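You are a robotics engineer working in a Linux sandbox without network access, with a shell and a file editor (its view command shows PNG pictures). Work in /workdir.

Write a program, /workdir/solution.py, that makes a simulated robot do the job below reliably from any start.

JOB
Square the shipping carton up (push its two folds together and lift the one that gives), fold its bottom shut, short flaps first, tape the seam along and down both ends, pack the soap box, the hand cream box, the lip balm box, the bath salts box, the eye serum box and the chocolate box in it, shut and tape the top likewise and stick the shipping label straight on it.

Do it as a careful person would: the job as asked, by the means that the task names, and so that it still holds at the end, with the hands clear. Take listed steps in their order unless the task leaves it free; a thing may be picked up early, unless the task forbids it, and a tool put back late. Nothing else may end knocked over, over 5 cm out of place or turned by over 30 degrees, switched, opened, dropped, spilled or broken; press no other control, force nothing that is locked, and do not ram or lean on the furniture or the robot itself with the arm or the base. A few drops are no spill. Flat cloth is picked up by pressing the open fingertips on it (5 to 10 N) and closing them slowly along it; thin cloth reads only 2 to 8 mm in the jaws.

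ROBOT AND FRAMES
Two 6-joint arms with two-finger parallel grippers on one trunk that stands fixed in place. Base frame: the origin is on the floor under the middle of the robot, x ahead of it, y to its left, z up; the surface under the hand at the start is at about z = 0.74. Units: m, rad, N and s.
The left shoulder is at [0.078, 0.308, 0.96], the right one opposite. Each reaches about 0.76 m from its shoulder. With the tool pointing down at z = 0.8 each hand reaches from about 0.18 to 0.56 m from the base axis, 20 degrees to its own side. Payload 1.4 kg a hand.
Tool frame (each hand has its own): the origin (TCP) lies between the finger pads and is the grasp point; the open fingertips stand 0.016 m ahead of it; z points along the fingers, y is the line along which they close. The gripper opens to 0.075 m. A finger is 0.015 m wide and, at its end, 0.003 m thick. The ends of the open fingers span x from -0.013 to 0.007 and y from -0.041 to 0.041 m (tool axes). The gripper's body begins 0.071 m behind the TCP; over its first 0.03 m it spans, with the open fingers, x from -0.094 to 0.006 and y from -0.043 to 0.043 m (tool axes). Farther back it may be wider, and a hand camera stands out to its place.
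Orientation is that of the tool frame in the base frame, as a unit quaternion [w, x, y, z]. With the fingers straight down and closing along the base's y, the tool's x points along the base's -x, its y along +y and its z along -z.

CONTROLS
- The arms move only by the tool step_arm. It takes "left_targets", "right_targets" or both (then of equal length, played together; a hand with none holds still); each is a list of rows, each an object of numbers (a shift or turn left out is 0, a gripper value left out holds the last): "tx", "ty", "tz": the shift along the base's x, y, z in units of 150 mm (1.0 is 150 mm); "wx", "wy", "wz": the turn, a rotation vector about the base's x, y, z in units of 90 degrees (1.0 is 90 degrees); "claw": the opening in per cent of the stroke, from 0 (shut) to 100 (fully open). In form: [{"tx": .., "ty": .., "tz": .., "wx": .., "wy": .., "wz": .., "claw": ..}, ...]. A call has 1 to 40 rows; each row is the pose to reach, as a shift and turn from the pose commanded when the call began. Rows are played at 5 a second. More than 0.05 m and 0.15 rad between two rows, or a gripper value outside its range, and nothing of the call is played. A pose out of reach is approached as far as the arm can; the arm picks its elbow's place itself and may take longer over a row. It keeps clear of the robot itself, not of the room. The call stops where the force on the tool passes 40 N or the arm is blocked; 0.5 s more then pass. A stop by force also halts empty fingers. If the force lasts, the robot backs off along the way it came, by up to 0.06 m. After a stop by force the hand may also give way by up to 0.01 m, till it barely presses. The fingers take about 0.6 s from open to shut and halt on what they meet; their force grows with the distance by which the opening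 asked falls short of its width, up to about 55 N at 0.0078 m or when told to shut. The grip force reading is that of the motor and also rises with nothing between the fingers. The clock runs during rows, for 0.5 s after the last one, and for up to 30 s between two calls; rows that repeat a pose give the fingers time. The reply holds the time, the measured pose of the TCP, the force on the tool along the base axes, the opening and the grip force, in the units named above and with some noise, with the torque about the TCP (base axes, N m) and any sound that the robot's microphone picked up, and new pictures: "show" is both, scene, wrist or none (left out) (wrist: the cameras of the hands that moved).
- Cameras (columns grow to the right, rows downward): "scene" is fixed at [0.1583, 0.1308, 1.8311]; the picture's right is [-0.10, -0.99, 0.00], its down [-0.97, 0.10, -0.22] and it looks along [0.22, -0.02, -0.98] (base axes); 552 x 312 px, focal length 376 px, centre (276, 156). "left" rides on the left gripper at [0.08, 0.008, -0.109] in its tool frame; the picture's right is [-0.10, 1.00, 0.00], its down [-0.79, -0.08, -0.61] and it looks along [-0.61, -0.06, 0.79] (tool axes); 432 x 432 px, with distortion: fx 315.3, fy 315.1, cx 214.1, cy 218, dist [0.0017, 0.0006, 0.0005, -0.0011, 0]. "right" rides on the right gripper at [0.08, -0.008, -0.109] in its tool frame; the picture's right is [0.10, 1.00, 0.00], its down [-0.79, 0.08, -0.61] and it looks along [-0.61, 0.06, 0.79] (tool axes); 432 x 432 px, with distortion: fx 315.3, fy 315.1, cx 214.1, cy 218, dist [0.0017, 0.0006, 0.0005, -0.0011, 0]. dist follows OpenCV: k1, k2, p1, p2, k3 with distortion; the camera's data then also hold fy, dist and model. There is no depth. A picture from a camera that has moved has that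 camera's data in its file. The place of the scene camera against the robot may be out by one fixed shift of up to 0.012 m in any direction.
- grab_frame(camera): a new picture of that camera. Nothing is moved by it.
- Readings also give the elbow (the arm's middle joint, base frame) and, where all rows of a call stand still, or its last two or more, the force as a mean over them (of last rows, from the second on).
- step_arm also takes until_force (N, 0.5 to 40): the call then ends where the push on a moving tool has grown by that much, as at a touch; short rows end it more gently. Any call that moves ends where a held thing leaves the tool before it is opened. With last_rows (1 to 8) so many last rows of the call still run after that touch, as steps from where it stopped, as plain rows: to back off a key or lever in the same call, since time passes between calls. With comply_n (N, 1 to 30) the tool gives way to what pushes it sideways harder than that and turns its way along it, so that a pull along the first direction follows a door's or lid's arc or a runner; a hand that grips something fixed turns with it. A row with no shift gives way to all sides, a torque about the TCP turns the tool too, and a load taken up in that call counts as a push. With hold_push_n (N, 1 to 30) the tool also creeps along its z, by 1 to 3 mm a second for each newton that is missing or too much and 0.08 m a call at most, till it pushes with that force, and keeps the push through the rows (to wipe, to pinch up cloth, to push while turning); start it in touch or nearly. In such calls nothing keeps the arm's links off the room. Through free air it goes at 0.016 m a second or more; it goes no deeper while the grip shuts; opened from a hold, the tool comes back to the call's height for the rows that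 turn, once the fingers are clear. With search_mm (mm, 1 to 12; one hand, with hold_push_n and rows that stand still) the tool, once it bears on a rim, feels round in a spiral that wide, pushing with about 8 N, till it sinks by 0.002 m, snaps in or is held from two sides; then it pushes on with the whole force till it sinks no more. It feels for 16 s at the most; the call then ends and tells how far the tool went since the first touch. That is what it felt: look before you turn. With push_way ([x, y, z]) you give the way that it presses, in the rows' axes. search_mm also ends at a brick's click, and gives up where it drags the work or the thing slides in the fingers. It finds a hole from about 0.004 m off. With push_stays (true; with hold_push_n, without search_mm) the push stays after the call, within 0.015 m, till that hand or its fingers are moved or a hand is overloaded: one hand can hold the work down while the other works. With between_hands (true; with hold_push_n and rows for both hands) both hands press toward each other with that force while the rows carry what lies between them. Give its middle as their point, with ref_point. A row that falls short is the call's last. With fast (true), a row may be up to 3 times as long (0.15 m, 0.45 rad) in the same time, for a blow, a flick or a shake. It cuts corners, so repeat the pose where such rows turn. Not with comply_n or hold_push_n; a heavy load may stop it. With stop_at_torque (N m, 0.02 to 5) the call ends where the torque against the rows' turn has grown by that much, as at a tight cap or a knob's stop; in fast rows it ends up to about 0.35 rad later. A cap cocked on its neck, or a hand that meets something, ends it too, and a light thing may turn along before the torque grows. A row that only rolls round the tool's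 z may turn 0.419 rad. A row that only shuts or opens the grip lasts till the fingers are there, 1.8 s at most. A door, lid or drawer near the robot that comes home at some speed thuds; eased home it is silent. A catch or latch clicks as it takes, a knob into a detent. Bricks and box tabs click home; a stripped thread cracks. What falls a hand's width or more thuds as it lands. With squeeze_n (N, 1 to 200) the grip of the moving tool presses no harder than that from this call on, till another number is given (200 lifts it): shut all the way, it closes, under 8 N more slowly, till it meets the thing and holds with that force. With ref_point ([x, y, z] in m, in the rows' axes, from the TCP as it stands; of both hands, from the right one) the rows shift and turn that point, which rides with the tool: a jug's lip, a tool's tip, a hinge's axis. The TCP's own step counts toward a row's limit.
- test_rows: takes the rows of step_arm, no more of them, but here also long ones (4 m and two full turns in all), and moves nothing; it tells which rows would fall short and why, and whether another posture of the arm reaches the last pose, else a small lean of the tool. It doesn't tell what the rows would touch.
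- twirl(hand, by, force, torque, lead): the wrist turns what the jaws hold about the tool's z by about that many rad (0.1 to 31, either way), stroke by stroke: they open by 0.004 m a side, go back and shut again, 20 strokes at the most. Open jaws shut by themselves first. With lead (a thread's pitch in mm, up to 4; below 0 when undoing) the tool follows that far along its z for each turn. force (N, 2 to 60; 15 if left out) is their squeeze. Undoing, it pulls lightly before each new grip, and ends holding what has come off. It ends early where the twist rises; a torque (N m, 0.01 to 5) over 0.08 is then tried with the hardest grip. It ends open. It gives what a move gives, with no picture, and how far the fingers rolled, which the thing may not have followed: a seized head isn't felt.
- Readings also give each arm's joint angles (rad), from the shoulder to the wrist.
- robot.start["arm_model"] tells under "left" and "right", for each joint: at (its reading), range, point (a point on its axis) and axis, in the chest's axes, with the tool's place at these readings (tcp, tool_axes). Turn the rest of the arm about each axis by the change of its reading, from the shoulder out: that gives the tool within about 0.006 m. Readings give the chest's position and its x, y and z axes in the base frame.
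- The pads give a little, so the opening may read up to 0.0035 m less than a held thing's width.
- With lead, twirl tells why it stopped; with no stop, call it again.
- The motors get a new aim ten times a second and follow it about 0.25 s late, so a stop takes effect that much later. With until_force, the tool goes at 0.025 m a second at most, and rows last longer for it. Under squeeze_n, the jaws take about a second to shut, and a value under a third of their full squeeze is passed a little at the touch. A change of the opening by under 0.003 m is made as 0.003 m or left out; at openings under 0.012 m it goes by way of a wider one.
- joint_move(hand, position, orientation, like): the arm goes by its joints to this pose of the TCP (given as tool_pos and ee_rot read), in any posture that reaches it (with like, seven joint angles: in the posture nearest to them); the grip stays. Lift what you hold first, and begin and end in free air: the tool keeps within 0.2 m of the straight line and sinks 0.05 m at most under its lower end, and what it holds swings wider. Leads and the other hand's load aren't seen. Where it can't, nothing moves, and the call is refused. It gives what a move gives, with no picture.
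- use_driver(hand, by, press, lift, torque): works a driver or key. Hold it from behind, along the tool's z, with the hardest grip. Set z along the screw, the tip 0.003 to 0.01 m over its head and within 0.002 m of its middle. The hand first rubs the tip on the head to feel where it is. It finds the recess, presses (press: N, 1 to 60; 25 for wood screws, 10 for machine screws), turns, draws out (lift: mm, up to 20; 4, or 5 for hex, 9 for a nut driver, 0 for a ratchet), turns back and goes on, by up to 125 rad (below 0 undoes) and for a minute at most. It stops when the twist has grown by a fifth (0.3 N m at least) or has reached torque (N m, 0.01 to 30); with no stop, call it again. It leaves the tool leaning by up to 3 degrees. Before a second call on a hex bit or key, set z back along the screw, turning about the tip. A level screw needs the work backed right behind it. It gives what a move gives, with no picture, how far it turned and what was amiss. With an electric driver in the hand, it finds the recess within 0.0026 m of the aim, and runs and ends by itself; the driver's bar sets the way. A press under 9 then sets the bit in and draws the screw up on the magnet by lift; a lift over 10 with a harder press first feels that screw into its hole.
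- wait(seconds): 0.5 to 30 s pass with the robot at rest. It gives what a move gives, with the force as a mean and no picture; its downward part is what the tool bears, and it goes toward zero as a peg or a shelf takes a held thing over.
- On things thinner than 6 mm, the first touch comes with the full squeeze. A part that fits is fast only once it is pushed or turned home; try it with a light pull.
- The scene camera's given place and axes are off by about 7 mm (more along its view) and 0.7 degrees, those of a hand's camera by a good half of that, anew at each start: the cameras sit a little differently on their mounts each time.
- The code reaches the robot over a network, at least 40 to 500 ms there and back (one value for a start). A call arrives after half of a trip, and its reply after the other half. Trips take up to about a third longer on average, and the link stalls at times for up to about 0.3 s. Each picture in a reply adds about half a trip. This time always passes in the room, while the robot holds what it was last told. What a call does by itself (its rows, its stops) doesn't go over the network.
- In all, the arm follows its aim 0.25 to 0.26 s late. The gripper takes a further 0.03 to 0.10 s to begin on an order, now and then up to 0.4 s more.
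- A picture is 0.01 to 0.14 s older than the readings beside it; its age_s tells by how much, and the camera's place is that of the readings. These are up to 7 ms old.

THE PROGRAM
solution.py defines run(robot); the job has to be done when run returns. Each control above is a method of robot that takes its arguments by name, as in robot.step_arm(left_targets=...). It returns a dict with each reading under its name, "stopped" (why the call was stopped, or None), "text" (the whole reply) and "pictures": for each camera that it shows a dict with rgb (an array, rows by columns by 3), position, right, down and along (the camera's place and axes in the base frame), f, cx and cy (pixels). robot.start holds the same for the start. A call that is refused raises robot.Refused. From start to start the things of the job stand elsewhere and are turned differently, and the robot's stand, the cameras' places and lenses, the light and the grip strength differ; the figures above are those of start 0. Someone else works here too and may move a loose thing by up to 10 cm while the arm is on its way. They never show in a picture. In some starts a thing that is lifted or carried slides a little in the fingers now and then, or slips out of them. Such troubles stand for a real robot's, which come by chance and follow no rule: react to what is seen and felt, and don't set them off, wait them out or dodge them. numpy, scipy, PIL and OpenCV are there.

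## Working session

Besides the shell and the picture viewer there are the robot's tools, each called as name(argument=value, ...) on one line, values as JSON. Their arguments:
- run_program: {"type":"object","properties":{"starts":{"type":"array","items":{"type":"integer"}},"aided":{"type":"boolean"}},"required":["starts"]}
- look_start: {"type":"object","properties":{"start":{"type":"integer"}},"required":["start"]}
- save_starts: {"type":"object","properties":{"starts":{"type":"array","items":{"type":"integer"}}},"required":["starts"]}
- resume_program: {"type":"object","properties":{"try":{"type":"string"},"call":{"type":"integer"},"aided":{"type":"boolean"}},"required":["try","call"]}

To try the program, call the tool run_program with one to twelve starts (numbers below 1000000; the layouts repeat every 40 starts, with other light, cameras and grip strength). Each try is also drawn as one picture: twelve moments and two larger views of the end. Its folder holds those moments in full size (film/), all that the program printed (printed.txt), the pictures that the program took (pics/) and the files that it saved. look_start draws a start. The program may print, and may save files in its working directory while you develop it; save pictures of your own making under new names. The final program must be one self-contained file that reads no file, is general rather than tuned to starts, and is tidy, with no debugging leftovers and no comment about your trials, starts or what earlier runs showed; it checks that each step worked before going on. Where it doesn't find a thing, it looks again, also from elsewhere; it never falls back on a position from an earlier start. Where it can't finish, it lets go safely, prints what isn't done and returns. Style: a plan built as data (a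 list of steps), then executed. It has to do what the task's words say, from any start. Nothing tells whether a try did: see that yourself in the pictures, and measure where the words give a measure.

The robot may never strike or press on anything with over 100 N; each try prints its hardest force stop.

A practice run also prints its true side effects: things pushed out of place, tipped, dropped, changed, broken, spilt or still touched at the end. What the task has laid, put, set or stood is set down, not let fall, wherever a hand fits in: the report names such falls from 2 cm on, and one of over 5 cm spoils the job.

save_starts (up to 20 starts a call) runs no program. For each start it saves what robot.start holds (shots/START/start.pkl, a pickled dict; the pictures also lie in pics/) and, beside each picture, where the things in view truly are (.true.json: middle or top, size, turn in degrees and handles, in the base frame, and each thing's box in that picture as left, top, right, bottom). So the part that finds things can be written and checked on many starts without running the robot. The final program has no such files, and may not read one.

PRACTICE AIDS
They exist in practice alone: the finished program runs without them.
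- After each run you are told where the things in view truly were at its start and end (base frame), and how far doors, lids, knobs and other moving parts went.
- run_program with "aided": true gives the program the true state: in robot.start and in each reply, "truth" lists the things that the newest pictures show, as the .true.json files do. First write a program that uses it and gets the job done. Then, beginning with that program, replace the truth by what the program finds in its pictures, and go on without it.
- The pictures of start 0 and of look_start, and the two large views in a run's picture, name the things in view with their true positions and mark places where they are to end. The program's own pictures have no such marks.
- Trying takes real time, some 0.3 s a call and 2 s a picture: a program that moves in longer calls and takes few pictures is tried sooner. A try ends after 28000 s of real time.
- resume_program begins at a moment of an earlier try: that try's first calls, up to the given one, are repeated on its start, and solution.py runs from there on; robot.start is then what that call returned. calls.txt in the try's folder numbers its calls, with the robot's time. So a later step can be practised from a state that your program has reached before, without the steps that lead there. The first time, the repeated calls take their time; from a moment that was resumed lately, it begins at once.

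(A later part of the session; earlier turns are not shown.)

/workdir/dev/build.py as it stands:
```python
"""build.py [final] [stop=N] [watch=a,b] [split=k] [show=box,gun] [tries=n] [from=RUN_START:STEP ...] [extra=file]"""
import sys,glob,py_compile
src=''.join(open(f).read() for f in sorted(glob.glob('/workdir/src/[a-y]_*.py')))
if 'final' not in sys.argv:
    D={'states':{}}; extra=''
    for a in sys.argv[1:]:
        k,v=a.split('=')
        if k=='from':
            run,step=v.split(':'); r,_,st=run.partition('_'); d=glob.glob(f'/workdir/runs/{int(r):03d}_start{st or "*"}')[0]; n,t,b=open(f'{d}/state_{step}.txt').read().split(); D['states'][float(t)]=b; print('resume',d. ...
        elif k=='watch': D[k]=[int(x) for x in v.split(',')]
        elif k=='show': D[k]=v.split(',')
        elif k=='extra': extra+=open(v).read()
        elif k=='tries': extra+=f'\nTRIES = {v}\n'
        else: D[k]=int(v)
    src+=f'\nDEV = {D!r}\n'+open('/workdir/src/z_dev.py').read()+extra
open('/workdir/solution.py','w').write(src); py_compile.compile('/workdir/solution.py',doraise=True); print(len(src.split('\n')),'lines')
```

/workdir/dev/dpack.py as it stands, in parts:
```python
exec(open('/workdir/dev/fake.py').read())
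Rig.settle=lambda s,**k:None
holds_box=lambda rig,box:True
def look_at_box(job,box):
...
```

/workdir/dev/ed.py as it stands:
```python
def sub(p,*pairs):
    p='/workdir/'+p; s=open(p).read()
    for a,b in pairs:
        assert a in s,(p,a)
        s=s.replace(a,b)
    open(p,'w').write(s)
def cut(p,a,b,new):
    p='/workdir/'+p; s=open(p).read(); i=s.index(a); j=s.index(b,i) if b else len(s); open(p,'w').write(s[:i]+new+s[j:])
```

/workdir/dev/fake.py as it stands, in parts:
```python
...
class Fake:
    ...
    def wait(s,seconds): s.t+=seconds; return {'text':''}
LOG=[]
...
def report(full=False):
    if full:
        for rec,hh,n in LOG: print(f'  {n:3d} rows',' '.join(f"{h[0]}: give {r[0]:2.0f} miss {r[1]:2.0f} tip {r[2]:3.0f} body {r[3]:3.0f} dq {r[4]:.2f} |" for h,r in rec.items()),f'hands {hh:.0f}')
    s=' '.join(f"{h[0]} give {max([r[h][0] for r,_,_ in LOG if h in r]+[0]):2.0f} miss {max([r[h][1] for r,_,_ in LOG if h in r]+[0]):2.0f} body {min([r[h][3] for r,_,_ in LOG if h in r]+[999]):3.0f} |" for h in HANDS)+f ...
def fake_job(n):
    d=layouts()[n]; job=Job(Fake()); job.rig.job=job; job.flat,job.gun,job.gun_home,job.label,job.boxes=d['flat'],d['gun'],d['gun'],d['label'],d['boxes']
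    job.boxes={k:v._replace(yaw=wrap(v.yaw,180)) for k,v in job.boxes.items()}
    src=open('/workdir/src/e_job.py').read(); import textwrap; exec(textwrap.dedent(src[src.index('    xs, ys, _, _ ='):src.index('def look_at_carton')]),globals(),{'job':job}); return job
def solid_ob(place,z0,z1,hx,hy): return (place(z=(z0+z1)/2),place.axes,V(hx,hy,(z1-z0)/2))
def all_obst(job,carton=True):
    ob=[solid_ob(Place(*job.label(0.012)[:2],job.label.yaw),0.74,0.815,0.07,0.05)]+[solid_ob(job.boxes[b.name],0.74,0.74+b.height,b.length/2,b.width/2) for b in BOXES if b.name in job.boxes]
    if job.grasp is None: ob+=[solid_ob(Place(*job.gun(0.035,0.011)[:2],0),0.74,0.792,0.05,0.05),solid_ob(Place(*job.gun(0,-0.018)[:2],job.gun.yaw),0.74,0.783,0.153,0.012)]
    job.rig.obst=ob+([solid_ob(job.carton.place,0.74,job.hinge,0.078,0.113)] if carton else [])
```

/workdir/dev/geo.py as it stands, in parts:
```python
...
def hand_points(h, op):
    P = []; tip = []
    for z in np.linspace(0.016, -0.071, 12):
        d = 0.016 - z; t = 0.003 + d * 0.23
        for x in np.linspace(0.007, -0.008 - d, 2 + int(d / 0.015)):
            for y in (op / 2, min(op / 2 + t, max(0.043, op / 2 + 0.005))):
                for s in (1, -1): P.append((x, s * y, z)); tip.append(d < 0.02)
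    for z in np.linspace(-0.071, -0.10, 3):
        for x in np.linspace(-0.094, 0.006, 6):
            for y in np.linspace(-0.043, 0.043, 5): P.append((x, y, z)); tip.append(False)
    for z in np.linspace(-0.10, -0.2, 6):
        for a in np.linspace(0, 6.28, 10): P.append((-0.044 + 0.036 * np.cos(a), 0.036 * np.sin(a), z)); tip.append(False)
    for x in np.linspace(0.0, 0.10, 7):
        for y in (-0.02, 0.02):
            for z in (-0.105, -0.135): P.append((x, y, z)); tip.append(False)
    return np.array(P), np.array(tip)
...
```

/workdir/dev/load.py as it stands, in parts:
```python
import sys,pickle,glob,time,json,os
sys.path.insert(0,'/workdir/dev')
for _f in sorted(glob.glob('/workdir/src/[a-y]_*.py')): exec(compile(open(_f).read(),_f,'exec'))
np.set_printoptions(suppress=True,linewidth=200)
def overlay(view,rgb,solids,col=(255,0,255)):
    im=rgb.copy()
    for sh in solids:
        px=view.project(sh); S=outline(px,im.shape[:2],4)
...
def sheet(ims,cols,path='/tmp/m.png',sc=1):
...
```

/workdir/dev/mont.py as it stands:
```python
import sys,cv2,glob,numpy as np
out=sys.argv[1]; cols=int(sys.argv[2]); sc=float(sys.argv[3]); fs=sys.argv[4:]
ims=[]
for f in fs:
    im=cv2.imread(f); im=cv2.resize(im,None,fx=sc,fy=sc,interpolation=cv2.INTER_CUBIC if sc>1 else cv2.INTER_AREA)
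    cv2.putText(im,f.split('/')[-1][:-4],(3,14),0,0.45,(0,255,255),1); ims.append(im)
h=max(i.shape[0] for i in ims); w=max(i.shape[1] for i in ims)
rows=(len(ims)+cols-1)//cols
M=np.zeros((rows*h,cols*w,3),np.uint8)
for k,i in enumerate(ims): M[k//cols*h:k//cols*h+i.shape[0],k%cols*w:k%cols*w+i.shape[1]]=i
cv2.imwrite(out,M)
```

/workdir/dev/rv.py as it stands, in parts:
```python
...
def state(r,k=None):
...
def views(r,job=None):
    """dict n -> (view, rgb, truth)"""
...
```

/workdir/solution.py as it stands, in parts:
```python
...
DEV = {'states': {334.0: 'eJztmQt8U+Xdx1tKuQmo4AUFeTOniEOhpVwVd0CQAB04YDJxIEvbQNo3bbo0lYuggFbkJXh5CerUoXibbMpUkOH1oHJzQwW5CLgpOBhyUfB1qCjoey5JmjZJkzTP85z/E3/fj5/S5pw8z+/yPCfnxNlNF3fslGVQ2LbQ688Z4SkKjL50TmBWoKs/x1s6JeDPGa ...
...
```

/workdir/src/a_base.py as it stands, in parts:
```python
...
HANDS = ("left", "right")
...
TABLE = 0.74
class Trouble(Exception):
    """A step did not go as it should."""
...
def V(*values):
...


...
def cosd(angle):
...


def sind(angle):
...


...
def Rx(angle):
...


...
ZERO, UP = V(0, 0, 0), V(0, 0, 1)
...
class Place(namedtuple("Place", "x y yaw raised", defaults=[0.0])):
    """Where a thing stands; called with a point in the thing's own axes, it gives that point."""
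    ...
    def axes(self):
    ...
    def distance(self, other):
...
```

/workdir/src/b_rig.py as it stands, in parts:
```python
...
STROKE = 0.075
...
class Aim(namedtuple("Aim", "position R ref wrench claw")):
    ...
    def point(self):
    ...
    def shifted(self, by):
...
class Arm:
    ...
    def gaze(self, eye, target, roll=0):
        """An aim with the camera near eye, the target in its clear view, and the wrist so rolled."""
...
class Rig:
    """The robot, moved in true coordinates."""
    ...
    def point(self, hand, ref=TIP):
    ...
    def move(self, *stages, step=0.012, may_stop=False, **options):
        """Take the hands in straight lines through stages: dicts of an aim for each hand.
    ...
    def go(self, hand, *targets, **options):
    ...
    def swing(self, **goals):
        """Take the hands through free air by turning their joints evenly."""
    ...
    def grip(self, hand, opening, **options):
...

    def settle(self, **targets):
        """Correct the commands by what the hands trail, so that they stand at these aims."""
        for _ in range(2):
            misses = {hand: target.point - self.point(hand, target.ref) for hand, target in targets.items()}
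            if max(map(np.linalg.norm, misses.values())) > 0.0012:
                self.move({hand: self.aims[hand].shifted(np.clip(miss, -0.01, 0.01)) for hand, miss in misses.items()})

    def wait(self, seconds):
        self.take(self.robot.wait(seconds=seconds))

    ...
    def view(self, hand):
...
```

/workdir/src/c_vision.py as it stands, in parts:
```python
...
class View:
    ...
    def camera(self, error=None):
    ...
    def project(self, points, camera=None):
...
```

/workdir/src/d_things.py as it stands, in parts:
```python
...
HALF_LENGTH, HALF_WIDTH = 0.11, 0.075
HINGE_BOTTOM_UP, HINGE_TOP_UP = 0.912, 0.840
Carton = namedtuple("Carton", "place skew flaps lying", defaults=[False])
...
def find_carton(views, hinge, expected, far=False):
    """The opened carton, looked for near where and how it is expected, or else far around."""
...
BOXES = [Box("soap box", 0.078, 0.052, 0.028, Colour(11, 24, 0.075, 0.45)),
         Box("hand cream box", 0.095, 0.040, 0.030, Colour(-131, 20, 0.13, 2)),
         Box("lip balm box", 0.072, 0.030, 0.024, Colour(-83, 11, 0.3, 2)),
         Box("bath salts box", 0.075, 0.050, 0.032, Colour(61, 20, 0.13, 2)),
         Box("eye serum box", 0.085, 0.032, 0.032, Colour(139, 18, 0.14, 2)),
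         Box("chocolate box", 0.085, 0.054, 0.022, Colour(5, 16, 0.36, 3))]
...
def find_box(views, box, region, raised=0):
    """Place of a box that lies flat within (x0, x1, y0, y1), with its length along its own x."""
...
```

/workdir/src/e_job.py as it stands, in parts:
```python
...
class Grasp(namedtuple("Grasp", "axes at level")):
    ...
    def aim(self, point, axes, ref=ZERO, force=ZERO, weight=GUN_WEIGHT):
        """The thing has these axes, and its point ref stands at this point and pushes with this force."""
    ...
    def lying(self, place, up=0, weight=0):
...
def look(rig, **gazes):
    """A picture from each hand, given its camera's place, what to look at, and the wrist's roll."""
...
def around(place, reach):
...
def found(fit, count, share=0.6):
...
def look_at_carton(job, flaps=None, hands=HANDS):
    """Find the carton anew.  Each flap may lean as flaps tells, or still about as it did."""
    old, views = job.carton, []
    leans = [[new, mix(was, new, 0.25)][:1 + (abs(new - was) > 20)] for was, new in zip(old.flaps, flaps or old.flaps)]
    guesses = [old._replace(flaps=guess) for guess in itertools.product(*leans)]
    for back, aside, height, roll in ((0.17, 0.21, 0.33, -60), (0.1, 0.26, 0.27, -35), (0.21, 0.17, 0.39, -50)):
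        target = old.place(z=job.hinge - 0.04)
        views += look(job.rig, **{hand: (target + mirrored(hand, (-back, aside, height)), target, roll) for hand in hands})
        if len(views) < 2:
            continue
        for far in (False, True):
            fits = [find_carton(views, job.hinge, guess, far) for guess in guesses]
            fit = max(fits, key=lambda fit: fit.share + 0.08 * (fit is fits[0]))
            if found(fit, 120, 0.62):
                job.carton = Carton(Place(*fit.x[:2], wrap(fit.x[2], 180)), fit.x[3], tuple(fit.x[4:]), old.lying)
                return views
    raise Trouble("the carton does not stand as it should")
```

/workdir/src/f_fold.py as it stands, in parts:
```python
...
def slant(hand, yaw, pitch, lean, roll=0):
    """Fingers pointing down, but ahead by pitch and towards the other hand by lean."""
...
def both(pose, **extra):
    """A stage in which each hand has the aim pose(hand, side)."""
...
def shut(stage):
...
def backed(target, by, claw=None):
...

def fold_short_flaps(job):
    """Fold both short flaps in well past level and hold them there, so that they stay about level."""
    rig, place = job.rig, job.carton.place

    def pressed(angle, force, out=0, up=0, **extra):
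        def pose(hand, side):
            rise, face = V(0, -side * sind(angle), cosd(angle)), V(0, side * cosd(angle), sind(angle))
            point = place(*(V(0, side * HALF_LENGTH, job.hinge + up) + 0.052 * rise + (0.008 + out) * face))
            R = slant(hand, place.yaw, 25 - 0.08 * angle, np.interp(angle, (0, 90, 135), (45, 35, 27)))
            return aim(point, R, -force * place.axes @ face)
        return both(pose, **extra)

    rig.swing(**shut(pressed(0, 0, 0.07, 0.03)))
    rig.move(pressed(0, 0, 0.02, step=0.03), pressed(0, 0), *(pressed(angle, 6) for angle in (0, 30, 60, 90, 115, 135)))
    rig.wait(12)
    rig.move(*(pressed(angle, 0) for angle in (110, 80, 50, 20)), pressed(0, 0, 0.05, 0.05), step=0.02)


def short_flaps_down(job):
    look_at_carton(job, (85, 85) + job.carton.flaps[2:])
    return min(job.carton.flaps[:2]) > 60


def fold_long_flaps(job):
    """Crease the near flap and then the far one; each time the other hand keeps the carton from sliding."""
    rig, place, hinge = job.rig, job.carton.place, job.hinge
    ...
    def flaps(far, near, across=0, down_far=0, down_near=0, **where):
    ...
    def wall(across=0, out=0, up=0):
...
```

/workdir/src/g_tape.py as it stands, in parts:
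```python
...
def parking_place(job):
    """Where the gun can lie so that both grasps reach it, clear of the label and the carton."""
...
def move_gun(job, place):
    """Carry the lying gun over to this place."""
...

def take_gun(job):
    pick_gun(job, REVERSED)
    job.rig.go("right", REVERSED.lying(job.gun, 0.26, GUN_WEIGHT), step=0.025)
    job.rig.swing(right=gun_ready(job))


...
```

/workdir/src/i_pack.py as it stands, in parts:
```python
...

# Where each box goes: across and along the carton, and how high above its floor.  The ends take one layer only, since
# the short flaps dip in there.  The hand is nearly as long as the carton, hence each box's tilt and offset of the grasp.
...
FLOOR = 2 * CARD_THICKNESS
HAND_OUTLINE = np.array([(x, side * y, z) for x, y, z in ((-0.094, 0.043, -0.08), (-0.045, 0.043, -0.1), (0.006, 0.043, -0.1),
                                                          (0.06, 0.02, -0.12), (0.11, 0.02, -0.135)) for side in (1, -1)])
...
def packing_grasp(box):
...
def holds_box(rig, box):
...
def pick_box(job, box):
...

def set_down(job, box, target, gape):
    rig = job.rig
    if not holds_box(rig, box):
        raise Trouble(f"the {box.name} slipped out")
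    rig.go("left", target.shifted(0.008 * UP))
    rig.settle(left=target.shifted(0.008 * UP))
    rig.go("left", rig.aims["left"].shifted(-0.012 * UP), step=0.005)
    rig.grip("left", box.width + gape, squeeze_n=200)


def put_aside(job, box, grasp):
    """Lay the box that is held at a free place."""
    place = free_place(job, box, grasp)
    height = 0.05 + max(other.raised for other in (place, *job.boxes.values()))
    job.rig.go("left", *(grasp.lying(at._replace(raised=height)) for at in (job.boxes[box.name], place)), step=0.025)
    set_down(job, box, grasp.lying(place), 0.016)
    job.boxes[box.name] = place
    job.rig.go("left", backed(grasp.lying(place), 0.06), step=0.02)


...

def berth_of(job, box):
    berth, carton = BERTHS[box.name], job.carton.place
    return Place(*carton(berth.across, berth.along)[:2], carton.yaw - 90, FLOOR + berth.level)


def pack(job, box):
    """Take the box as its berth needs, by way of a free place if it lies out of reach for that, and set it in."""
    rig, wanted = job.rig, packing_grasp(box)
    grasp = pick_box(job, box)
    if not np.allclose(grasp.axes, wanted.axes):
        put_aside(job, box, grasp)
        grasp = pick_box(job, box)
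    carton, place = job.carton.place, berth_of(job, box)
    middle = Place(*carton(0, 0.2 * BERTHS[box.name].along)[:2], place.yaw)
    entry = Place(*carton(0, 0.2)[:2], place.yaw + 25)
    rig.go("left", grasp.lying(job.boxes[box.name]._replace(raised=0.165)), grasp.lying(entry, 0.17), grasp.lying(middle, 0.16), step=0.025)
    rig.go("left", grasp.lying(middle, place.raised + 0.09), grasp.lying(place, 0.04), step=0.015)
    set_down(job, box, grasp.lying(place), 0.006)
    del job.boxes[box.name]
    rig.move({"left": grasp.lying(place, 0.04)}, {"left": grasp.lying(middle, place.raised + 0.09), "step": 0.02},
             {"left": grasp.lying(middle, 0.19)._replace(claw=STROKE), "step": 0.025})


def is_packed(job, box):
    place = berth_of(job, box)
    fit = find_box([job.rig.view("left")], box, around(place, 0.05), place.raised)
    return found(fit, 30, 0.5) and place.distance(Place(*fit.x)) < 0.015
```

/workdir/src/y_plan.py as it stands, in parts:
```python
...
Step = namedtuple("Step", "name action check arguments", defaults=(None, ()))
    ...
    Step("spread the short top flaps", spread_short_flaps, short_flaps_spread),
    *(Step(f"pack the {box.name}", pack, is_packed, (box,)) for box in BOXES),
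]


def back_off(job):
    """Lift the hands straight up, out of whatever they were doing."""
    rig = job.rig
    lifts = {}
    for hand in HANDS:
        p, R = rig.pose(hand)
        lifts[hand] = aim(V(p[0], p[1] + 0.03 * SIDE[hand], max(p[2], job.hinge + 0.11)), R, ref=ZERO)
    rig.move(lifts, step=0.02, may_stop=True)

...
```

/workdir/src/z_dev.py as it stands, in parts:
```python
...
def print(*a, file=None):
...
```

View /tmp/m.png

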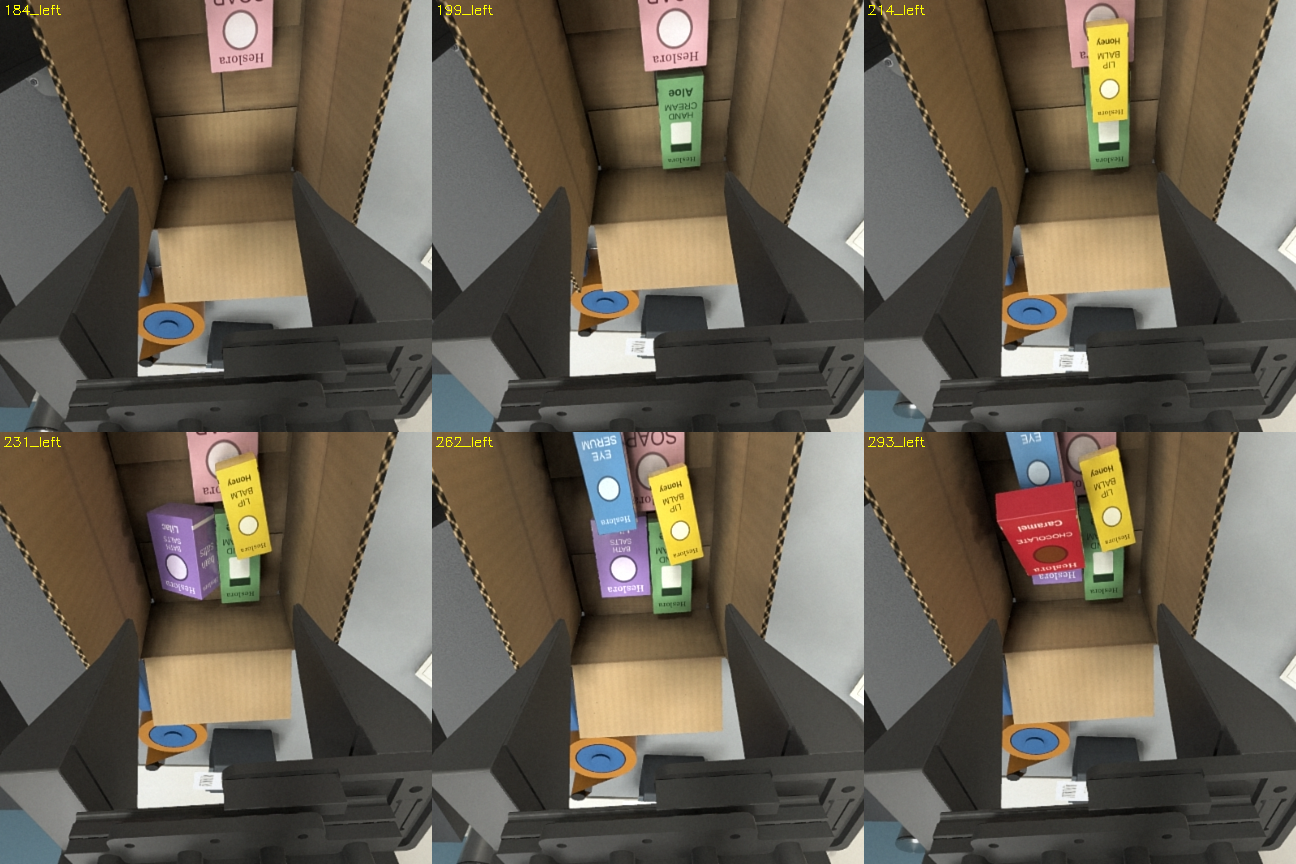

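```bash
cd /workdir
python3 - <<'E'
exec(open('/workdir/dev/ed.py').read())
sub('dev/geo.py',("t = 0.003 + d * 0.23","t = 0.003 + d * 0.27"),("min(op / 2 + t, max(0.043, op / 2 + 0.005))","op / 2 + t"))
cut('src/i_pack.py','# Where each box goes','FLOOR =','''# Where each box goes: by which long wall, how far along the carton and how high above its floor.  The ends take one layer
# only, since the short flaps dip in there.  The hand is nearly as long as the carton, hence the grasp's tilt and offset.
Berth = namedtuple("Berth", "side along level tilt offset")
BERTHS = {"soap box": Berth(1, 0.047, 0, 0, -0.014), "hand cream box": Berth(1, -0.051, 0, 8, 0.026),
          "lip balm box": Berth(1, 0, 0.03, 4, 0), "bath salts box": Berth(-1, -0.045, 0, 8, 0.02),
          "eye serum box": Berth(-1, 0.05, 0, 0, -0.016), "chocolate box": Berth(-1, 0, 0.032, 4, 0)}
''')
sub('src/i_pack.py',("((-0.094, 0.043, -0.08), (-0.045, 0.043, -0.1), (0.006, 0.043, -0.1),","((-0.094, 0.05, -0.08), (-0.045, 0.055, -0.1), (0.006, 0.05, -0.1),"))
cut('src/i_pack.py','def berth_of',None,'''def berth_of(job, box):
    berth, carton = BERTHS[box.name], job.carton.place
    return Place(*carton(berth.side * (0.059 - box.width / 2), berth.along)[:2], carton.yaw - 90, FLOOR + berth.level)


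def pack(job, box):
    """Take the box as its berth needs, by way of a free place if it lies out of reach for that, and set it in."""
    rig, berth = job.rig, BERTHS[box.name]
    grasp = pick_box(job, box)
    if not np.allclose(grasp.axes, packing_grasp(box).axes):
        put_aside(job, box, grasp)
        grasp = pick_box(job, box)
    rig.go("left", grasp.lying(job.boxes[box.name]._replace(raised=0.165)), step=0.025)
    watch_carton(job)
    carton, place = job.carton.place, berth_of(job, box)

    def over(along, up, turn=0):
        return grasp.lying(Place(*carton(0, along)[:2], place.yaw + turn, up))

    def leaning(up):
        """The fingers slant towards the wall, since they are thick at the root; the box lands on its inner edge."""
        edge = V(0, -berth.side * box.width / 2, 0)
        return grasp.aim(place(*edge) + (TABLE + up) * UP, place.axes @ Rx(12 * berth.side), edge, weight=0)

    rig.go("left", over(0.2, 0.17, 25), over(0.2 * berth.along, 0.16), step=0.025)
    rig.go("left", over(0.2 * berth.along, place.raised + 0.095), leaning(0.045), step=0.015)
    set_down(job, box, leaning(0), 0.007)
    del job.boxes[box.name]
    rig.move({"left": backed(leaning(0), 0.04)}, {"left": over(0.2 * berth.along, place.raised + 0.095), "step": 0.02},
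             {"left": over(0.2 * berth.along, 0.17), "step": 0.025},
             {"left": over(0.6 * berth.along + 0.02, 0.19)._replace(claw=STROKE), "step": 0.025})


def is_packed(job, box):
    place = berth_of(job, box)
    fit = find_box([job.rig.view("left")], box, around(place, 0.05), place.raised)
    return found(fit, 30, 0.5) and place.distance(Place(*fit.x)) < 0.015
''')
cut('src/i_pack.py','def set_down','def put_aside','''def set_down(job, box, target, gape):
    rig, above = job.rig, target.shifted(0.012 * UP)
    if not holds_box(rig, box):
        raise Trouble(f"the {box.name} slipped out")
    rig.go("left", above)
    rig.settle(left=above)
    rig.go("left", rig.aims["left"].shifted(-0.016 * UP), step=0.005)
    rig.grip("left", box.width + gape, squeeze_n=200)


''')
cut('src/b_rig.py','    def settle','    def wait','''    def settle(self, **targets):
        """Correct the commands by what the hands trail, so that they stand at these aims, unless something holds them off."""
        for _ in range(2):
            misses = {hand: target.point - self.point(hand, target.ref) for hand, target in targets.items()}
            if 0.0015 < max(map(np.linalg.norm, misses.values())) < 0.01:
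                self.move({hand: self.aims[hand].shifted(miss) for hand, miss in misses.items()})

''')
sub('src/e_job.py',('''    raise Trouble("the carton does not stand as it should")
''','''    raise Trouble("the carton does not stand as it should")


def watch_carton(job):
    """Follow the carton with the right camera, while the left hand is at work."""
    target = job.spot(z=job.hinge - 0.04)
    fit = find_carton(look(job.rig, right=(target + V(-0.14, -0.27, 0.33), target, -50)), job.hinge, job.carton)
    if found(fit, 70, 0.62):
        job.carton = job.carton._replace(place=Place(*fit.x[:3]))
    else:
        look_at_carton(job, hands=["right"])
'''))
sub('dev/dpack.py',("holds_box=","watch_carton=lambda job: job.rig.swing(right=job.rig.arms['right'].gaze(job.spot(z=0.8)+V(-0.14,-0.27,0.33),job.spot(z=0.8),-50))\nholds_box="))
E
timeout 570 python3 dev/dpack.py 13,17,8 2>&1 | cut -c1-200;  python3 dev/dpack.py 17 v | sed -n '/bath/,/eye/p'; python3 dev/build.py from=78:17 tries=1 show=box
```

```text
Traceback (most recent call last):
  File "/workdir/dev/dpack.py", line 27, in <module>
    pack(job,box); worst.append(min(r['left'][3] for r,_,_ in LOG)); miss=max(r['left'][1] for r,_,_ in LOG); give=max(r['left'][0] for r,_,_ in LOG[-5:-2])
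                                ~~~^^^^^^^^^^^^^^^^^^^^^^^^^^^^^^^
  File "/workdir/dev/dpack.py", line 27, in <genexpr>
    pack(job,box); worst.append(min(r['left'][3] for r,_,_ in LOG)); miss=max(r['left'][1] for r,_,_ in LOG); give=max(r['left'][0] for r,_,_ in LOG[-5:-2])
                                    ~^^^^^^^^
KeyError: 'left'
resume 078_start13 call 132
1695 linesTraceback (most recent call last):
  File "/workdir/dev/dpack.py", line 27, in <module>
    pack(job,box); worst.append(min(r['left'][3] for r,_,_ in LOG)); miss=max(r['left'][1] for r,_,_ in LOG); give=max(r['left'][0] for r,_,_ in LOG[-5:-2])
                                ~~~^^^^^^^^^^^^^^^^^^^^^^^^^^^^^^^
  File "/workdir/dev/dpack.py", line 27, in <genexpr>
    pack(job,box); worst.append(min(r['left'][3] for r,_,_ in LOG)); miss=max(r['left'][1] for r,_,_ in LOG); give=max(r['left'][0] for r,_,_ in LOG[-5:-2])
                                    ~^^^^^^^^
KeyError: 'left'
```

```bash
cd /workdir; python3 - <<'E'
exec(open('/workdir/dev/ed.py').read())
sub('dev/dpack.py',("pack(job,box); worst","pack(job,box); LOG[:]=[x for x in LOG if 'left' in x[0]]; worst"))
E
timeout 570 python3 dev/dpack.py 13,17,8 2>&1 | cut -c1-200;  python3 dev/dpack.py 17 v | sed -n '/bath/,/eye/p'; python3 dev/build.py from=78:17 tries=1 show=box
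```

```text
13 y0.065 | eye18>(0.41,0.38,g99) cho21>(0.41,0.38,g99) clear 1 1 7 1 7 7 3s
17 y0.035 soa0>(0.49,0.43,g30) lip4>(0.39,0.43,g27) eye24>(0.40,0.29,g16) | cho15>(0.40,0.38,g99) clear 7 1 7 1 7 7 8s
8 y0.095 | eye18>(0.40,0.38,g99) cho36>(0.40,0.38,g99) clear 7 1 7 1 7 7 8s
bath salts box
   14 rows l: give  0 miss  0 tip   5 body  22 dq 0.08 | hands 96
   12 rows l: give  0 miss  0 tip   6 body  16 dq 0.06 | hands 319
    3 rows l: give  0 miss  0 tip   6 body  20 dq 0.00 | hands 383
    3 rows l: give  0 miss  0 tip  16 body  16 dq 0.03 | hands 370
    6 rows l: give  0 miss  0 tip  38 body  41 dq 0.09 | hands 322
   21 rows l: give  0 miss  0 tip  40 body  41 dq 0.13 | hands 88
    9 rows l: give  0 miss  0 tip  15 body  10 dq 0.06 | hands 93
    3 rows l: give  0 miss  0 tip  15 body  10 dq 0.03 | hands 118
    4 rows l: give  0 miss  0 tip   8 body   2 dq 0.01 | hands 129
    3 rows l: give  0 miss  0 tip   8 body   1 dq 0.00 | hands 136
   12 rows l: give  0 miss  0 tip  13 body   9 dq 0.09 | hands 85
eye serum box
resume 078_start13 call 132
1695 lines
```

resume_program(try="078_start13", call=132, aided=true)

```text
start 13: the program ran to its end; ended at 603 s after 127 calls; force stops 0; side effects: none; picture: runs/079_start13/film.png
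truly, at the start (base frame, m): shipping carton middle [0.485, 0.11, 0.742], turned -90.0 degrees; soap box middle [0.39, 0.31, 0.754], turned -86.0 degrees; shipping carton inside top [0.443, 0.11, 0.818], turned -90.0 degrees; hand cream box middle [0.39, 0.405, 0.755], turned -95.0 degrees; lip balm box middle [0.512, 0.31, 0.752], turned -93.0 degrees; bath salts box middle [0.512, 0.405, 0.756], turned -84.0 degrees; eye serum box middle [0.634, 0.31, 0.756], turned -88.0 degrees; chocolate box middle [0.634, 0.405, 0.751], turned -94.0 degrees; shipping label middle [0.47, -0.41, 0.815], turned -90.0 degrees; shipping carton back bottom flap middle [0.399, -0.04, 0.751], turned to 0.0 degrees (shut 90.0, open 0.0); shipping carton front bottom flap middle [0.399, 0.11, 0.742], turned to 0.0 degrees (shut 90.0, open 0.0); shipping carton left bottom flap middle [0.403, 0.145, 0.748], turned to 0.0 degrees (shut 90.0, open 0.0); shipping carton back wall middle [0.485, -0.04, 0.751], turned to 178.0 degrees (shut 90.0, open 0.0); shipping carton left wall middle [0.485, 0.145, 0.748], turned to 2.0 degrees (shut 90.0, open 0.0); shipping carton back top flap middle [0.571, -0.04, 0.751], turned to 0.0 degrees (shut 90.0, open 0.0); shipping carton front top flap middle [0.571, 0.11, 0.742], turned to 0.0 degrees (shut 90.0, open 0.0)
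truly, at the end (base frame, m): shipping carton middle [0.339, 0.042, 0.79], turned 100.0 degrees; soap box middle [0.436, 0.104, 0.761], turned -171.0 degrees; shipping carton inside top [0.414, 0.055, 0.748], turned 100.0 degrees; hand cream box middle [0.462, 0.011, 0.762], turned -166.0 degrees; lip balm box middle [0.457, 0.066, 0.789], turned -166.0 degrees; bath salts box middle [0.397, 0.006, 0.763], turned -170.0 degrees; eye serum box middle [0.37, 0.096, 0.763], turned -171.0 degrees; chocolate box middle [0.388, 0.05, 0.79], turned -171.0 degrees; shipping label middle [0.47, -0.41, 0.815], turned -90.0 degrees; shipping carton back top flap middle [0.492, 0.066, 0.876], turned to -1.4 degrees (shut 90.0, open 0.0); shipping carton front top flap middle [0.34, 0.042, 0.876], turned to 1.1 degrees (shut 90.0, open 0.0); shipping carton right top flap middle [0.39, 0.198, 0.851], turned to -64.5 degrees (shut 90.0, open 0.0); shipping carton back wall middle [0.491, 0.065, 0.79], turned to 89.1 degrees (shut 90.0, open 0.0); shipping carton right wall middle [0.396, 0.164, 0.79], turned to 90.9 degrees (shut 90.0, open 0.0); shipping carton left top flap middle [0.439, -0.09, 0.851], turned to -63.2 degrees (shut 90.0, open 0.0); shipping carton left wall middle [0.434, -0.057, 0.79], turned to 90.9 degrees (shut 90.0, open 0.0)
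truly, parts that move: shipping carton back bottom flap turns from 90 (shut) to 0 (open) degrees: 0 at the start, 0 to 90.2 on the way, 90 at the end; shipping carton front bottom flap turns from 90 (shut) to 0 (open) degrees: 0 at the start, 0 to 90.3 on the way, 90.2 at the end; shipping carton left bottom flap turns from 90 (shut) to 0 (open) degrees: 0 at the start, 0 to 90 on the way, 89.8 at the end; shipping carton back wall turns from 90 (shut) to 0 (open) degrees: 178 at the start, 89.1 to 178 on the way, 89.1 at the end; shipping carton left wall turns from 90 (shut) to 0 (open) degrees: 2 at the start, 2 to 90.9 on the way, 90.9 at the end; shipping carton back top flap turns from 90 (shut) to 0 (open) degrees: 0 at the start, -1.4 to 0 on the way, -1.4 at the end; shipping carton front top flap turns from 90 (shut) to 0 (open) degrees: 0 at the start, 0 to 1.1 on the way, 1.1 at the end; shipping carton left top flap turns from 90 (shut) to 0 (open) degrees: 0 at the start, -106.9 to 0 on the way, -63.2 at the end
ok 259 603
```

```bash
cd /workdir; grep -E "right t=|fit" runs/079_start13/trace.txt | grep -A1 "right t=" | grep -v "^--" | sed -E 's/ (Bb|Bt|Bw|Fb|Ft|Lb|Lt|Lw|Rb|Rt|Rw)[-0-9.]+//g; s/(soap|hand|lip|bath|eye|chocolate)\[[^]]*\] y[-0-9.]+ t[0-9]+//g' | cut -c1-150; grep -E "op(59|47|37|57|39|61)" runs/079_start13/trace.txt | grep -E " 0.7[0-9]+ ?\]" | cut -c1-100; cd runs/079_start13/pics; python3 /workdir/dev/mont.py /tmp/m.png 3 1 $(ls *_left.png | tail -1) $(ls *_right.png | tail -1) $(ls *_right.png | tail -6 | head -1)
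```

```text
[141] right t=406 C[0.336, 0.043, 0.79] y101 t90      
    fit [  0.41    0.058  10.202  -2.533 -66.922 -69.804   3.607  -4.879] share 0.97 n 130
[158] right t=433 C[0.336, 0.043, 0.79] y101 t90      
    fit [  0.412   0.058  10.264  -2.474 -65.429 -69.866   3.239  -0.141] share 0.97 n 130
[176] right t=463 C[0.339, 0.042, 0.79] y100 t90      
    fit [  0.414   0.056   9.427  -2.691 -65.429 -68.755   3.263  -2.029] share 0.97 n 131
[193] right t=493 C[0.339, 0.042, 0.79] y100 t90      
    fit [  0.415   0.057   9.552  -2.473 -63.755 -70.245   2.647  -1.574] share 0.97 n 132
[221] right t=542 C[0.339, 0.042, 0.79] y100 t90      
    fit [  0.415   0.057   9.427  -2.413 -64.502 -69.946   2.846  -0.869] share 0.96 n 130
[250] right t=589 C[0.339, 0.042, 0.79] y100 t90      
    fit [  0.414   0.056   9.465  -2.303 -65.758 -69.414   2.832  -2.257] share 0.97 n 127
[147] t=417 | l [0.408 0.106 0.744] e[-3 -3  1] r1 F[-0  1 -0] op59 
[165] t=446 | l [0.443 0.007 0.752] e[ 0 -2  8] r1 F[-0  1  1] op47 
[182] t=474 | l [0.443 0.062 0.772] e[-1 -3  3] r0 F[-2  0 -0] op37 
[199] t=504 | l [0.416 0.008 0.748] e[ 3 -1  4] r1 F[-1  1  0] op57 
[228] t=554 | l [0.381 0.102 0.746] e[ 3 -3  5] r1 F[-2  0 -0] op39 
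[257] t=600 | l [0.41  0.055 0.776] e[ 1 -2  4] r0 F[-1 -0  0] op61 
```

View /tmp/m.png

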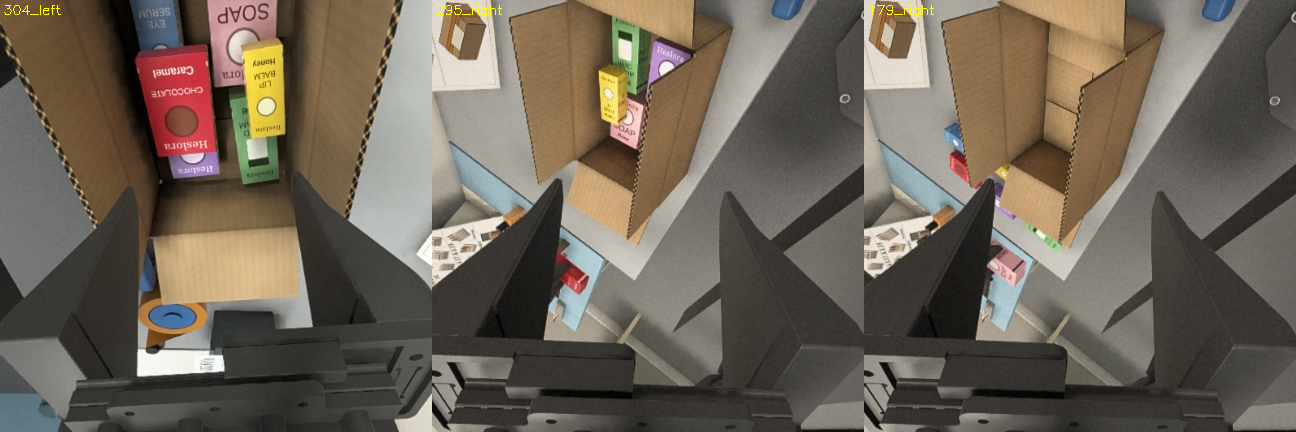

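```bash
cd /workdir
python3 - <<'E'
exec(open('/workdir/dev/ed.py').read())
sub('src/i_pack.py',("0.059 - box.width","0.058 - box.width"),("Rx(12 * berth.side)","Rx(13 * berth.side)"))
sub('src/e_job.py',("target = job.spot(z=job.hinge - 0.04)\n    fit = find_carton(look(job.rig, right=(target + V(-0.14, -0.27, 0.33)","target = job.spot(0, -0.03, job.hinge - 0.04)\n    fit = find_carton(look(job.rig, right=(target + V(-0.14, -0.27, 0.33)"))
exec(open('/workdir/dev/rv.py').read())
ims=[]
for r in ('76_13','76_34','75_8'):
    try: vs=views(r) if r!='75_8' else {}
    except Exception as e: print(e); continue
    job=state(r)
    for n,v in vs.items():
        px=v.project(job.label(z=0.8)[None])[0]; d=np.linalg.norm(v.camera()[0]-job.label(z=0.8))
        if 60<px[0]<372 and 50<px[1]<260 and d<0.45 and v.arm.name=='right':
            x,y=int(np.clip(px[0]-90,0,252)),int(np.clip(px[1]-90,0,252)); ims.append(v.rgb[y:y+180,x:x+180]); print(r,n,d.round(2),(v.camera()[0]-job.label(z=0.8)).round(2))
sheet(ims[:8],4,sc=2)
print([t for t in v.truth if 'label' in t['name']])
E
cat start0/pics/000_scene.json | head -c 1500
```

```text
76_13 21 0.38 [-0.19  0.07  0.33]
76_34 21 0.42 [-0.21  0.14  0.33]
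[{'name': 'shipping label', 'centre': [0.392, -0.525, 0.815], 'size': [0.076, 0.114, 0.0], 'yaw': -76.0, 'tilt': 0, 'foot_top_z': [0.814, 0.816]}]
{"position": [0.1583, 0.1308, 1.8311], "right": [-0.1024, -0.9947, 0.0], "down": [-0.9711, 0.1, -0.2166], "along": [0.2155, -0.0222, -0.9762], "f": 375.9, "cx": 276.0, "cy": 156.0, "age_s": 0.041}
```

View /tmp/m.png

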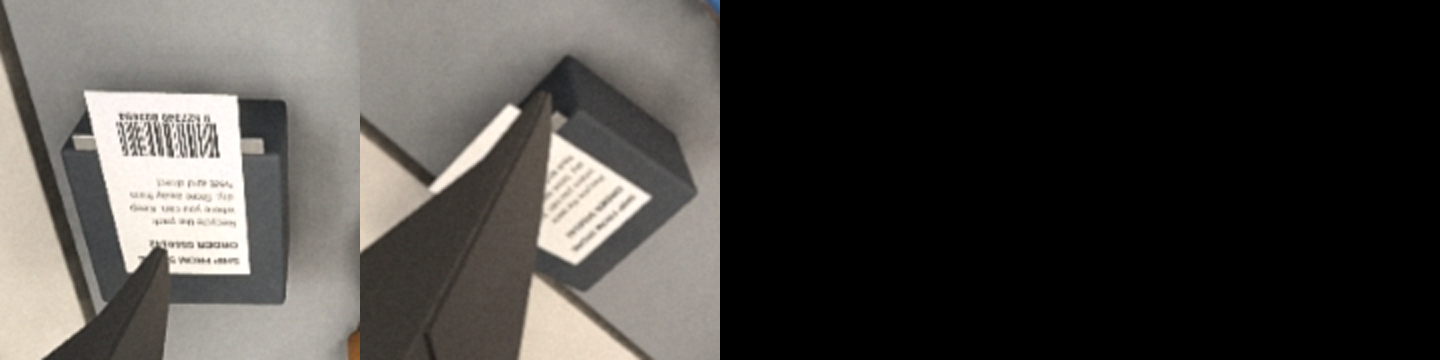

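```bash
cd /workdir; python3 - <<'E'
exec(open('/workdir/dev/ed.py').read())
cut('src/f_fold.py','def fold_short_flaps','def short_flaps_down','''def fold_short_flaps(job):
    """Fold both short flaps in well past level and hold them there, so that they stay about level."""
    rig, place = job.rig, job.carton.place

    def pressed(angle, force, out=0, up=0, **extra):
        def pose(hand, side):
            rise, face = V(0, -side * sind(angle), cosd(angle)), V(0, side * cosd(angle), sind(angle))
            point = place(*(V(0, side * HALF_LENGTH, job.hinge + up) + 0.052 * rise + (0.008 + out) * face))
            R = slant(hand, place.yaw, 25 - 0.08 * max(angle, 0), np.interp(angle, (0, 90, 135), (45, 35, 27)))
            return aim(point, R, -force * place.axes @ (face if angle > 0 else V(0, side, 0)))
        return both(pose, **extra)

    if min(job.carton.flaps[:2]) < -15:
        outside = both(lambda hand, side: pressed(-80, 0, 0.015)[hand].shifted(0.03 * side * place.axes[:, 1]))
        rig.swing(**shut(both(lambda hand, side: outside[hand].shifted(0.09 * UP))))
        rig.move(outside | {"step": 0.02}, pressed(-80, 0, 0.015), pressed(-70, 8, hold=2), pressed(-50, 8), pressed(-25, 6))
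    else:
        rig.swing(**shut(pressed(0, 0, 0.07, 0.03)))
        rig.move(pressed(0, 0, 0.02, step=0.03), pressed(0, 0))
    rig.move(*(pressed(angle, 6) for angle in (0, 30, 60, 90, 115, 135)))
    rig.wait(12)
    rig.move(*(pressed(angle, 0) for angle in (110, 80, 50, 20)), pressed(0, 0, 0.05, 0.05), step=0.02)


''')
sub('src/g_tape.py',('''def take_gun(job):''','''def restore_gun(job):
    move_gun(job, job.gun_home)


def take_gun(job):'''))
sub('src/y_plan.py',(''' for box in BOXES),
''',''' for box in BOXES),
    Step("fold the short top flaps", fold_short_flaps, short_flaps_down),
    Step("fold the long top flaps", fold_long_flaps),
    Step("take the tape gun", take_gun),
    Step("set the carton right", shove_to_spot),
    Step("tape the top from one end", tape_end),
    Step("turn the carton round", turn_carton),
    Step("set the carton right", shove_to_spot),
    Step("tape the top from the other end", tape_end),
    Step("lay the tape gun down", park_gun),
    Step("put the tape gun back", restore_gun),
'''))
E
cat > dev/dtop.py <<'E'
exec(open('/workdir/dev/fake.py').read())
Rig.settle=lambda s,**k:None
holds_gun=lambda rig:True
look_at_gun=lambda job:None
def look_at_carton(job,flaps=None,hands=HANDS): pass
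for n in map(int,sys.argv[1].split(',')):
    job=fake_job(n); job.boxes={}; job.hinge=HINGE_TOP_UP; job.carton=Carton(job.spot._replace(yaw=10),0,(-66,-66,0,0)); job.gun=parking_place(job)
    for f in (fold_short_flaps,fold_long_flaps,take_gun,tape_end,turn_carton,park_gun,restore_gun):
        all_obst(job,False)
        if f in (take_gun,restore_gun): job.rig.obst=job.rig.obst[:1]
        try: f(job)
        except Trouble as e: pass
        tip=min(r[h][2] for r,_,_ in LOG for h in r)
        print(n,f.__name__,report(f.__name__ in sys.argv),f"tip {tip:.0f}")
E
python3 dev/dtop.py 13,17,8
```

```text
13 fold_short_flaps l give  0 miss  0 body  43 | r give  0 miss  0 body  57 | hands 111 tip 66
13 fold_long_flaps l give  0 miss  0 body 107 | r give 23 miss  0 body   8 | hands 45 tip 77
13 take_gun l give  0 miss  0 body 999 | r give  3 miss  0 body  20 | hands 137 tip 2
13 tape_end l give  0 miss  0 body 121 | r give  1 miss  0 body  78 | hands 41 tip 9
13 turn_carton l give 25 miss  0 body   9 | r give  6 miss  0 body  75 | hands 99 tip 20
13 park_gun l give  0 miss  0 body  75 | r give  3 miss  0 body  28 | hands 267 tip 0
13 restore_gun l give  0 miss  0 body 999 | r give  0 miss  0 body  32 | hands 255 tip 0
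17 fold_short_flaps l give  0 miss  0 body  43 | r give  0 miss  0 body  56 | hands 111 tip 56
17 fold_long_flaps l give  0 miss  0 body 107 | r give 23 miss  0 body   8 | hands 45 tip 77
17 take_gun l give  0 miss  0 body 999 | r give  3 miss  0 body  28 | hands 136 tip 3
17 tape_end l give  0 miss  0 body 121 | r give  1 miss  0 body  85 | hands 41 tip 9
17 turn_carton l give 25 miss  0 body   9 | r give  3 miss  0 body  75 | hands 99 tip 25
17 park_gun l give  0 miss  0 body  73 | r give  3 miss  0 body  28 | hands 360 tip -0
17 restore_gun l give  0 miss  0 body 999 | r give  0 miss  0 body  32 | hands 336 tip -0
8 fold_short_flaps l give  0 miss  0 body  43 | r give  0 miss  0 body  41 | hands 111 tip 32
8 fold_long_flaps l give  0 miss  0 body 107 | r give 23 miss  0 body   8 | hands 45 tip 77
8 take_gun l give  0 miss  0 body 999 | r give  4 miss  0 body  13 | hands 137 tip 3
8 tape_end l give  0 miss  0 body 121 | r give  1 miss  0 body  51 | hands 41 tip 9
8 turn_carton l give 25 miss  0 body   9 | r give  8 miss  0 body  75 | hands 99 tip -14
8 park_gun l give  0 miss  0 body  77 | r give  0 miss  0 body  28 | hands 215 tip 0
8 restore_gun l give  0 miss  0 body 999 | r give  0 miss  0 body  32 | hands 226 tip 0
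```

```bash
cd /workdir; cat > /tmp/x.py <<'E'
def _after(job):
    L=job.label
    for eye,roll in (((-0.2,0,0.95),0),((-0.06,0.17,0.93),0),((-0.12,0.13,0.9),0)):
        try: look(job.rig,right=(L(*eye),L(-0.03,0,0.815),roll))
        except Trouble as e: print(e)
    look_at_carton(job)
DEV["after"]=_after
E
python3 dev/build.py from=79:23 tries=1 show=label extra=/tmp/x.py
```

```text
resume 079_start13 call 259
1722 lines
```

resume_program(try="079_start13", call=259, aided=true)

```text
start 13: the program ran to its end; ended at 731 s after 37 calls; force stops 0; side effects: none; picture: runs/080_start13/film.png
truly, at the start (base frame, m): shipping carton middle [0.485, 0.11, 0.742], turned -90.0 degrees; soap box middle [0.39, 0.31, 0.754], turned -86.0 degrees; shipping carton inside top [0.443, 0.11, 0.818], turned -90.0 degrees; hand cream box middle [0.39, 0.405, 0.755], turned -95.0 degrees; lip balm box middle [0.512, 0.31, 0.752], turned -93.0 degrees; bath salts box middle [0.512, 0.405, 0.756], turned -84.0 degrees; eye serum box middle [0.634, 0.31, 0.756], turned -88.0 degrees; chocolate box middle [0.634, 0.405, 0.751], turned -94.0 degrees; shipping label middle [0.47, -0.41, 0.815], turned -90.0 degrees; shipping carton back bottom flap middle [0.399, -0.04, 0.751], turned to 0.0 degrees (shut 90.0, open 0.0); shipping carton front bottom flap middle [0.399, 0.11, 0.742], turned to 0.0 degrees (shut 90.0, open 0.0); shipping carton left bottom flap middle [0.403, 0.145, 0.748], turned to 0.0 degrees (shut 90.0, open 0.0); shipping carton back wall middle [0.485, -0.04, 0.751], turned to 178.0 degrees (shut 90.0, open 0.0); shipping carton left wall middle [0.485, 0.145, 0.748], turned to 2.0 degrees (shut 90.0, open 0.0); shipping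 carton back top flap middle [0.571, -0.04, 0.751], turned to 0.0 degrees (shut 90.0, open 0.0); shipping carton front top flap middle [0.571, 0.11, 0.742], turned to 0.0 degrees (shut 90.0, open 0.0)
truly, at the end (base frame, m): shipping carton middle [0.315, 0.025, 0.79], turned 127.0 degrees; soap box middle [0.372, 0.126, 0.761], turned -144.0 degrees; hand cream box middle [0.437, 0.054, 0.762], turned -139.0 degrees; lip balm box middle [0.408, 0.101, 0.788], turned -140.0 degrees; bath salts box middle [0.382, 0.02, 0.763], turned -142.0 degrees; chocolate box middle [0.354, 0.056, 0.79], turned -144.0 degrees; shipping label middle [0.47, -0.41, 0.815], turned -90.0 degrees; shipping carton front top flap middle [0.315, 0.026, 0.876], turned to 1.5 degrees (shut 90.0, open 0.0); shipping carton right top flap middle [0.33, 0.131, 0.848], turned to 68.6 degrees (shut 90.0, open 0.0); shipping carton right wall middle [0.309, 0.16, 0.79], turned to 90.7 degrees (shut 90.0, open 0.0); shipping carton left top flap middle [0.422, 0.012, 0.84], turned to 81.3 degrees (shut 90.0, open 0.0); shipping carton back top flap middle [0.437, 0.116, 0.876], turned to 1.5 degrees (shut 90.0, open 0.0); shipping carton left wall middle [0.444, -0.018, 0.79], turned to 90.7 degrees (shut 90.0, open 0.0); shipping carton front bottom flap middle [0.345, 0.048, 0.742], turned to 90.0 degrees (shut 90.0, open 0.0); shipping carton back wall middle [0.438, 0.117, 0.79], turned to 89.3 degrees (shut 90.0, open 0.0); shipping carton left bottom flap middle [0.421, 0.013, 0.745], turned to 89.7 degrees (shut 90.0, open 0.0)
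truly, parts that move: shipping carton back bottom flap turns from 90 (shut) to 0 (open) degrees: 0 at the start, 0 to 90.1 on the way, 90 at the end; shipping carton front bottom flap turns from 90 (shut) to 0 (open) degrees: 0 at the start, 0 to 90.2 on the way, 90 at the end; shipping carton left bottom flap turns from 90 (shut) to 0 (open) degrees: 0 at the start, 0 to 89.9 on the way, 89.7 at the end; shipping carton back wall turns from 90 (shut) to 0 (open) degrees: 178 at the start, 89.1 to 178 on the way, 89.3 at the end; shipping carton left wall turns from 90 (shut) to 0 (open) degrees: 2 at the start, 2 to 90.9 on the way, 90.7 at the end; shipping carton back top flap turns from 90 (shut) to 0 (open) degrees: 0 at the start, -1.5 to 10 on the way, 1.5 at the end; shipping carton front top flap turns from 90 (shut) to 0 (open) degrees: 0 at the start, 0 to 5.3 on the way, 1.5 at the end; shipping carton right top flap turns from 90 (shut) to 0 (open) degrees: -64.6 at the start, -64.6 to 114.9 on the way, 68.6 at the end
fold the long top flaps: a long flap did not go down
FAILED 24 fold the long top flaps
```

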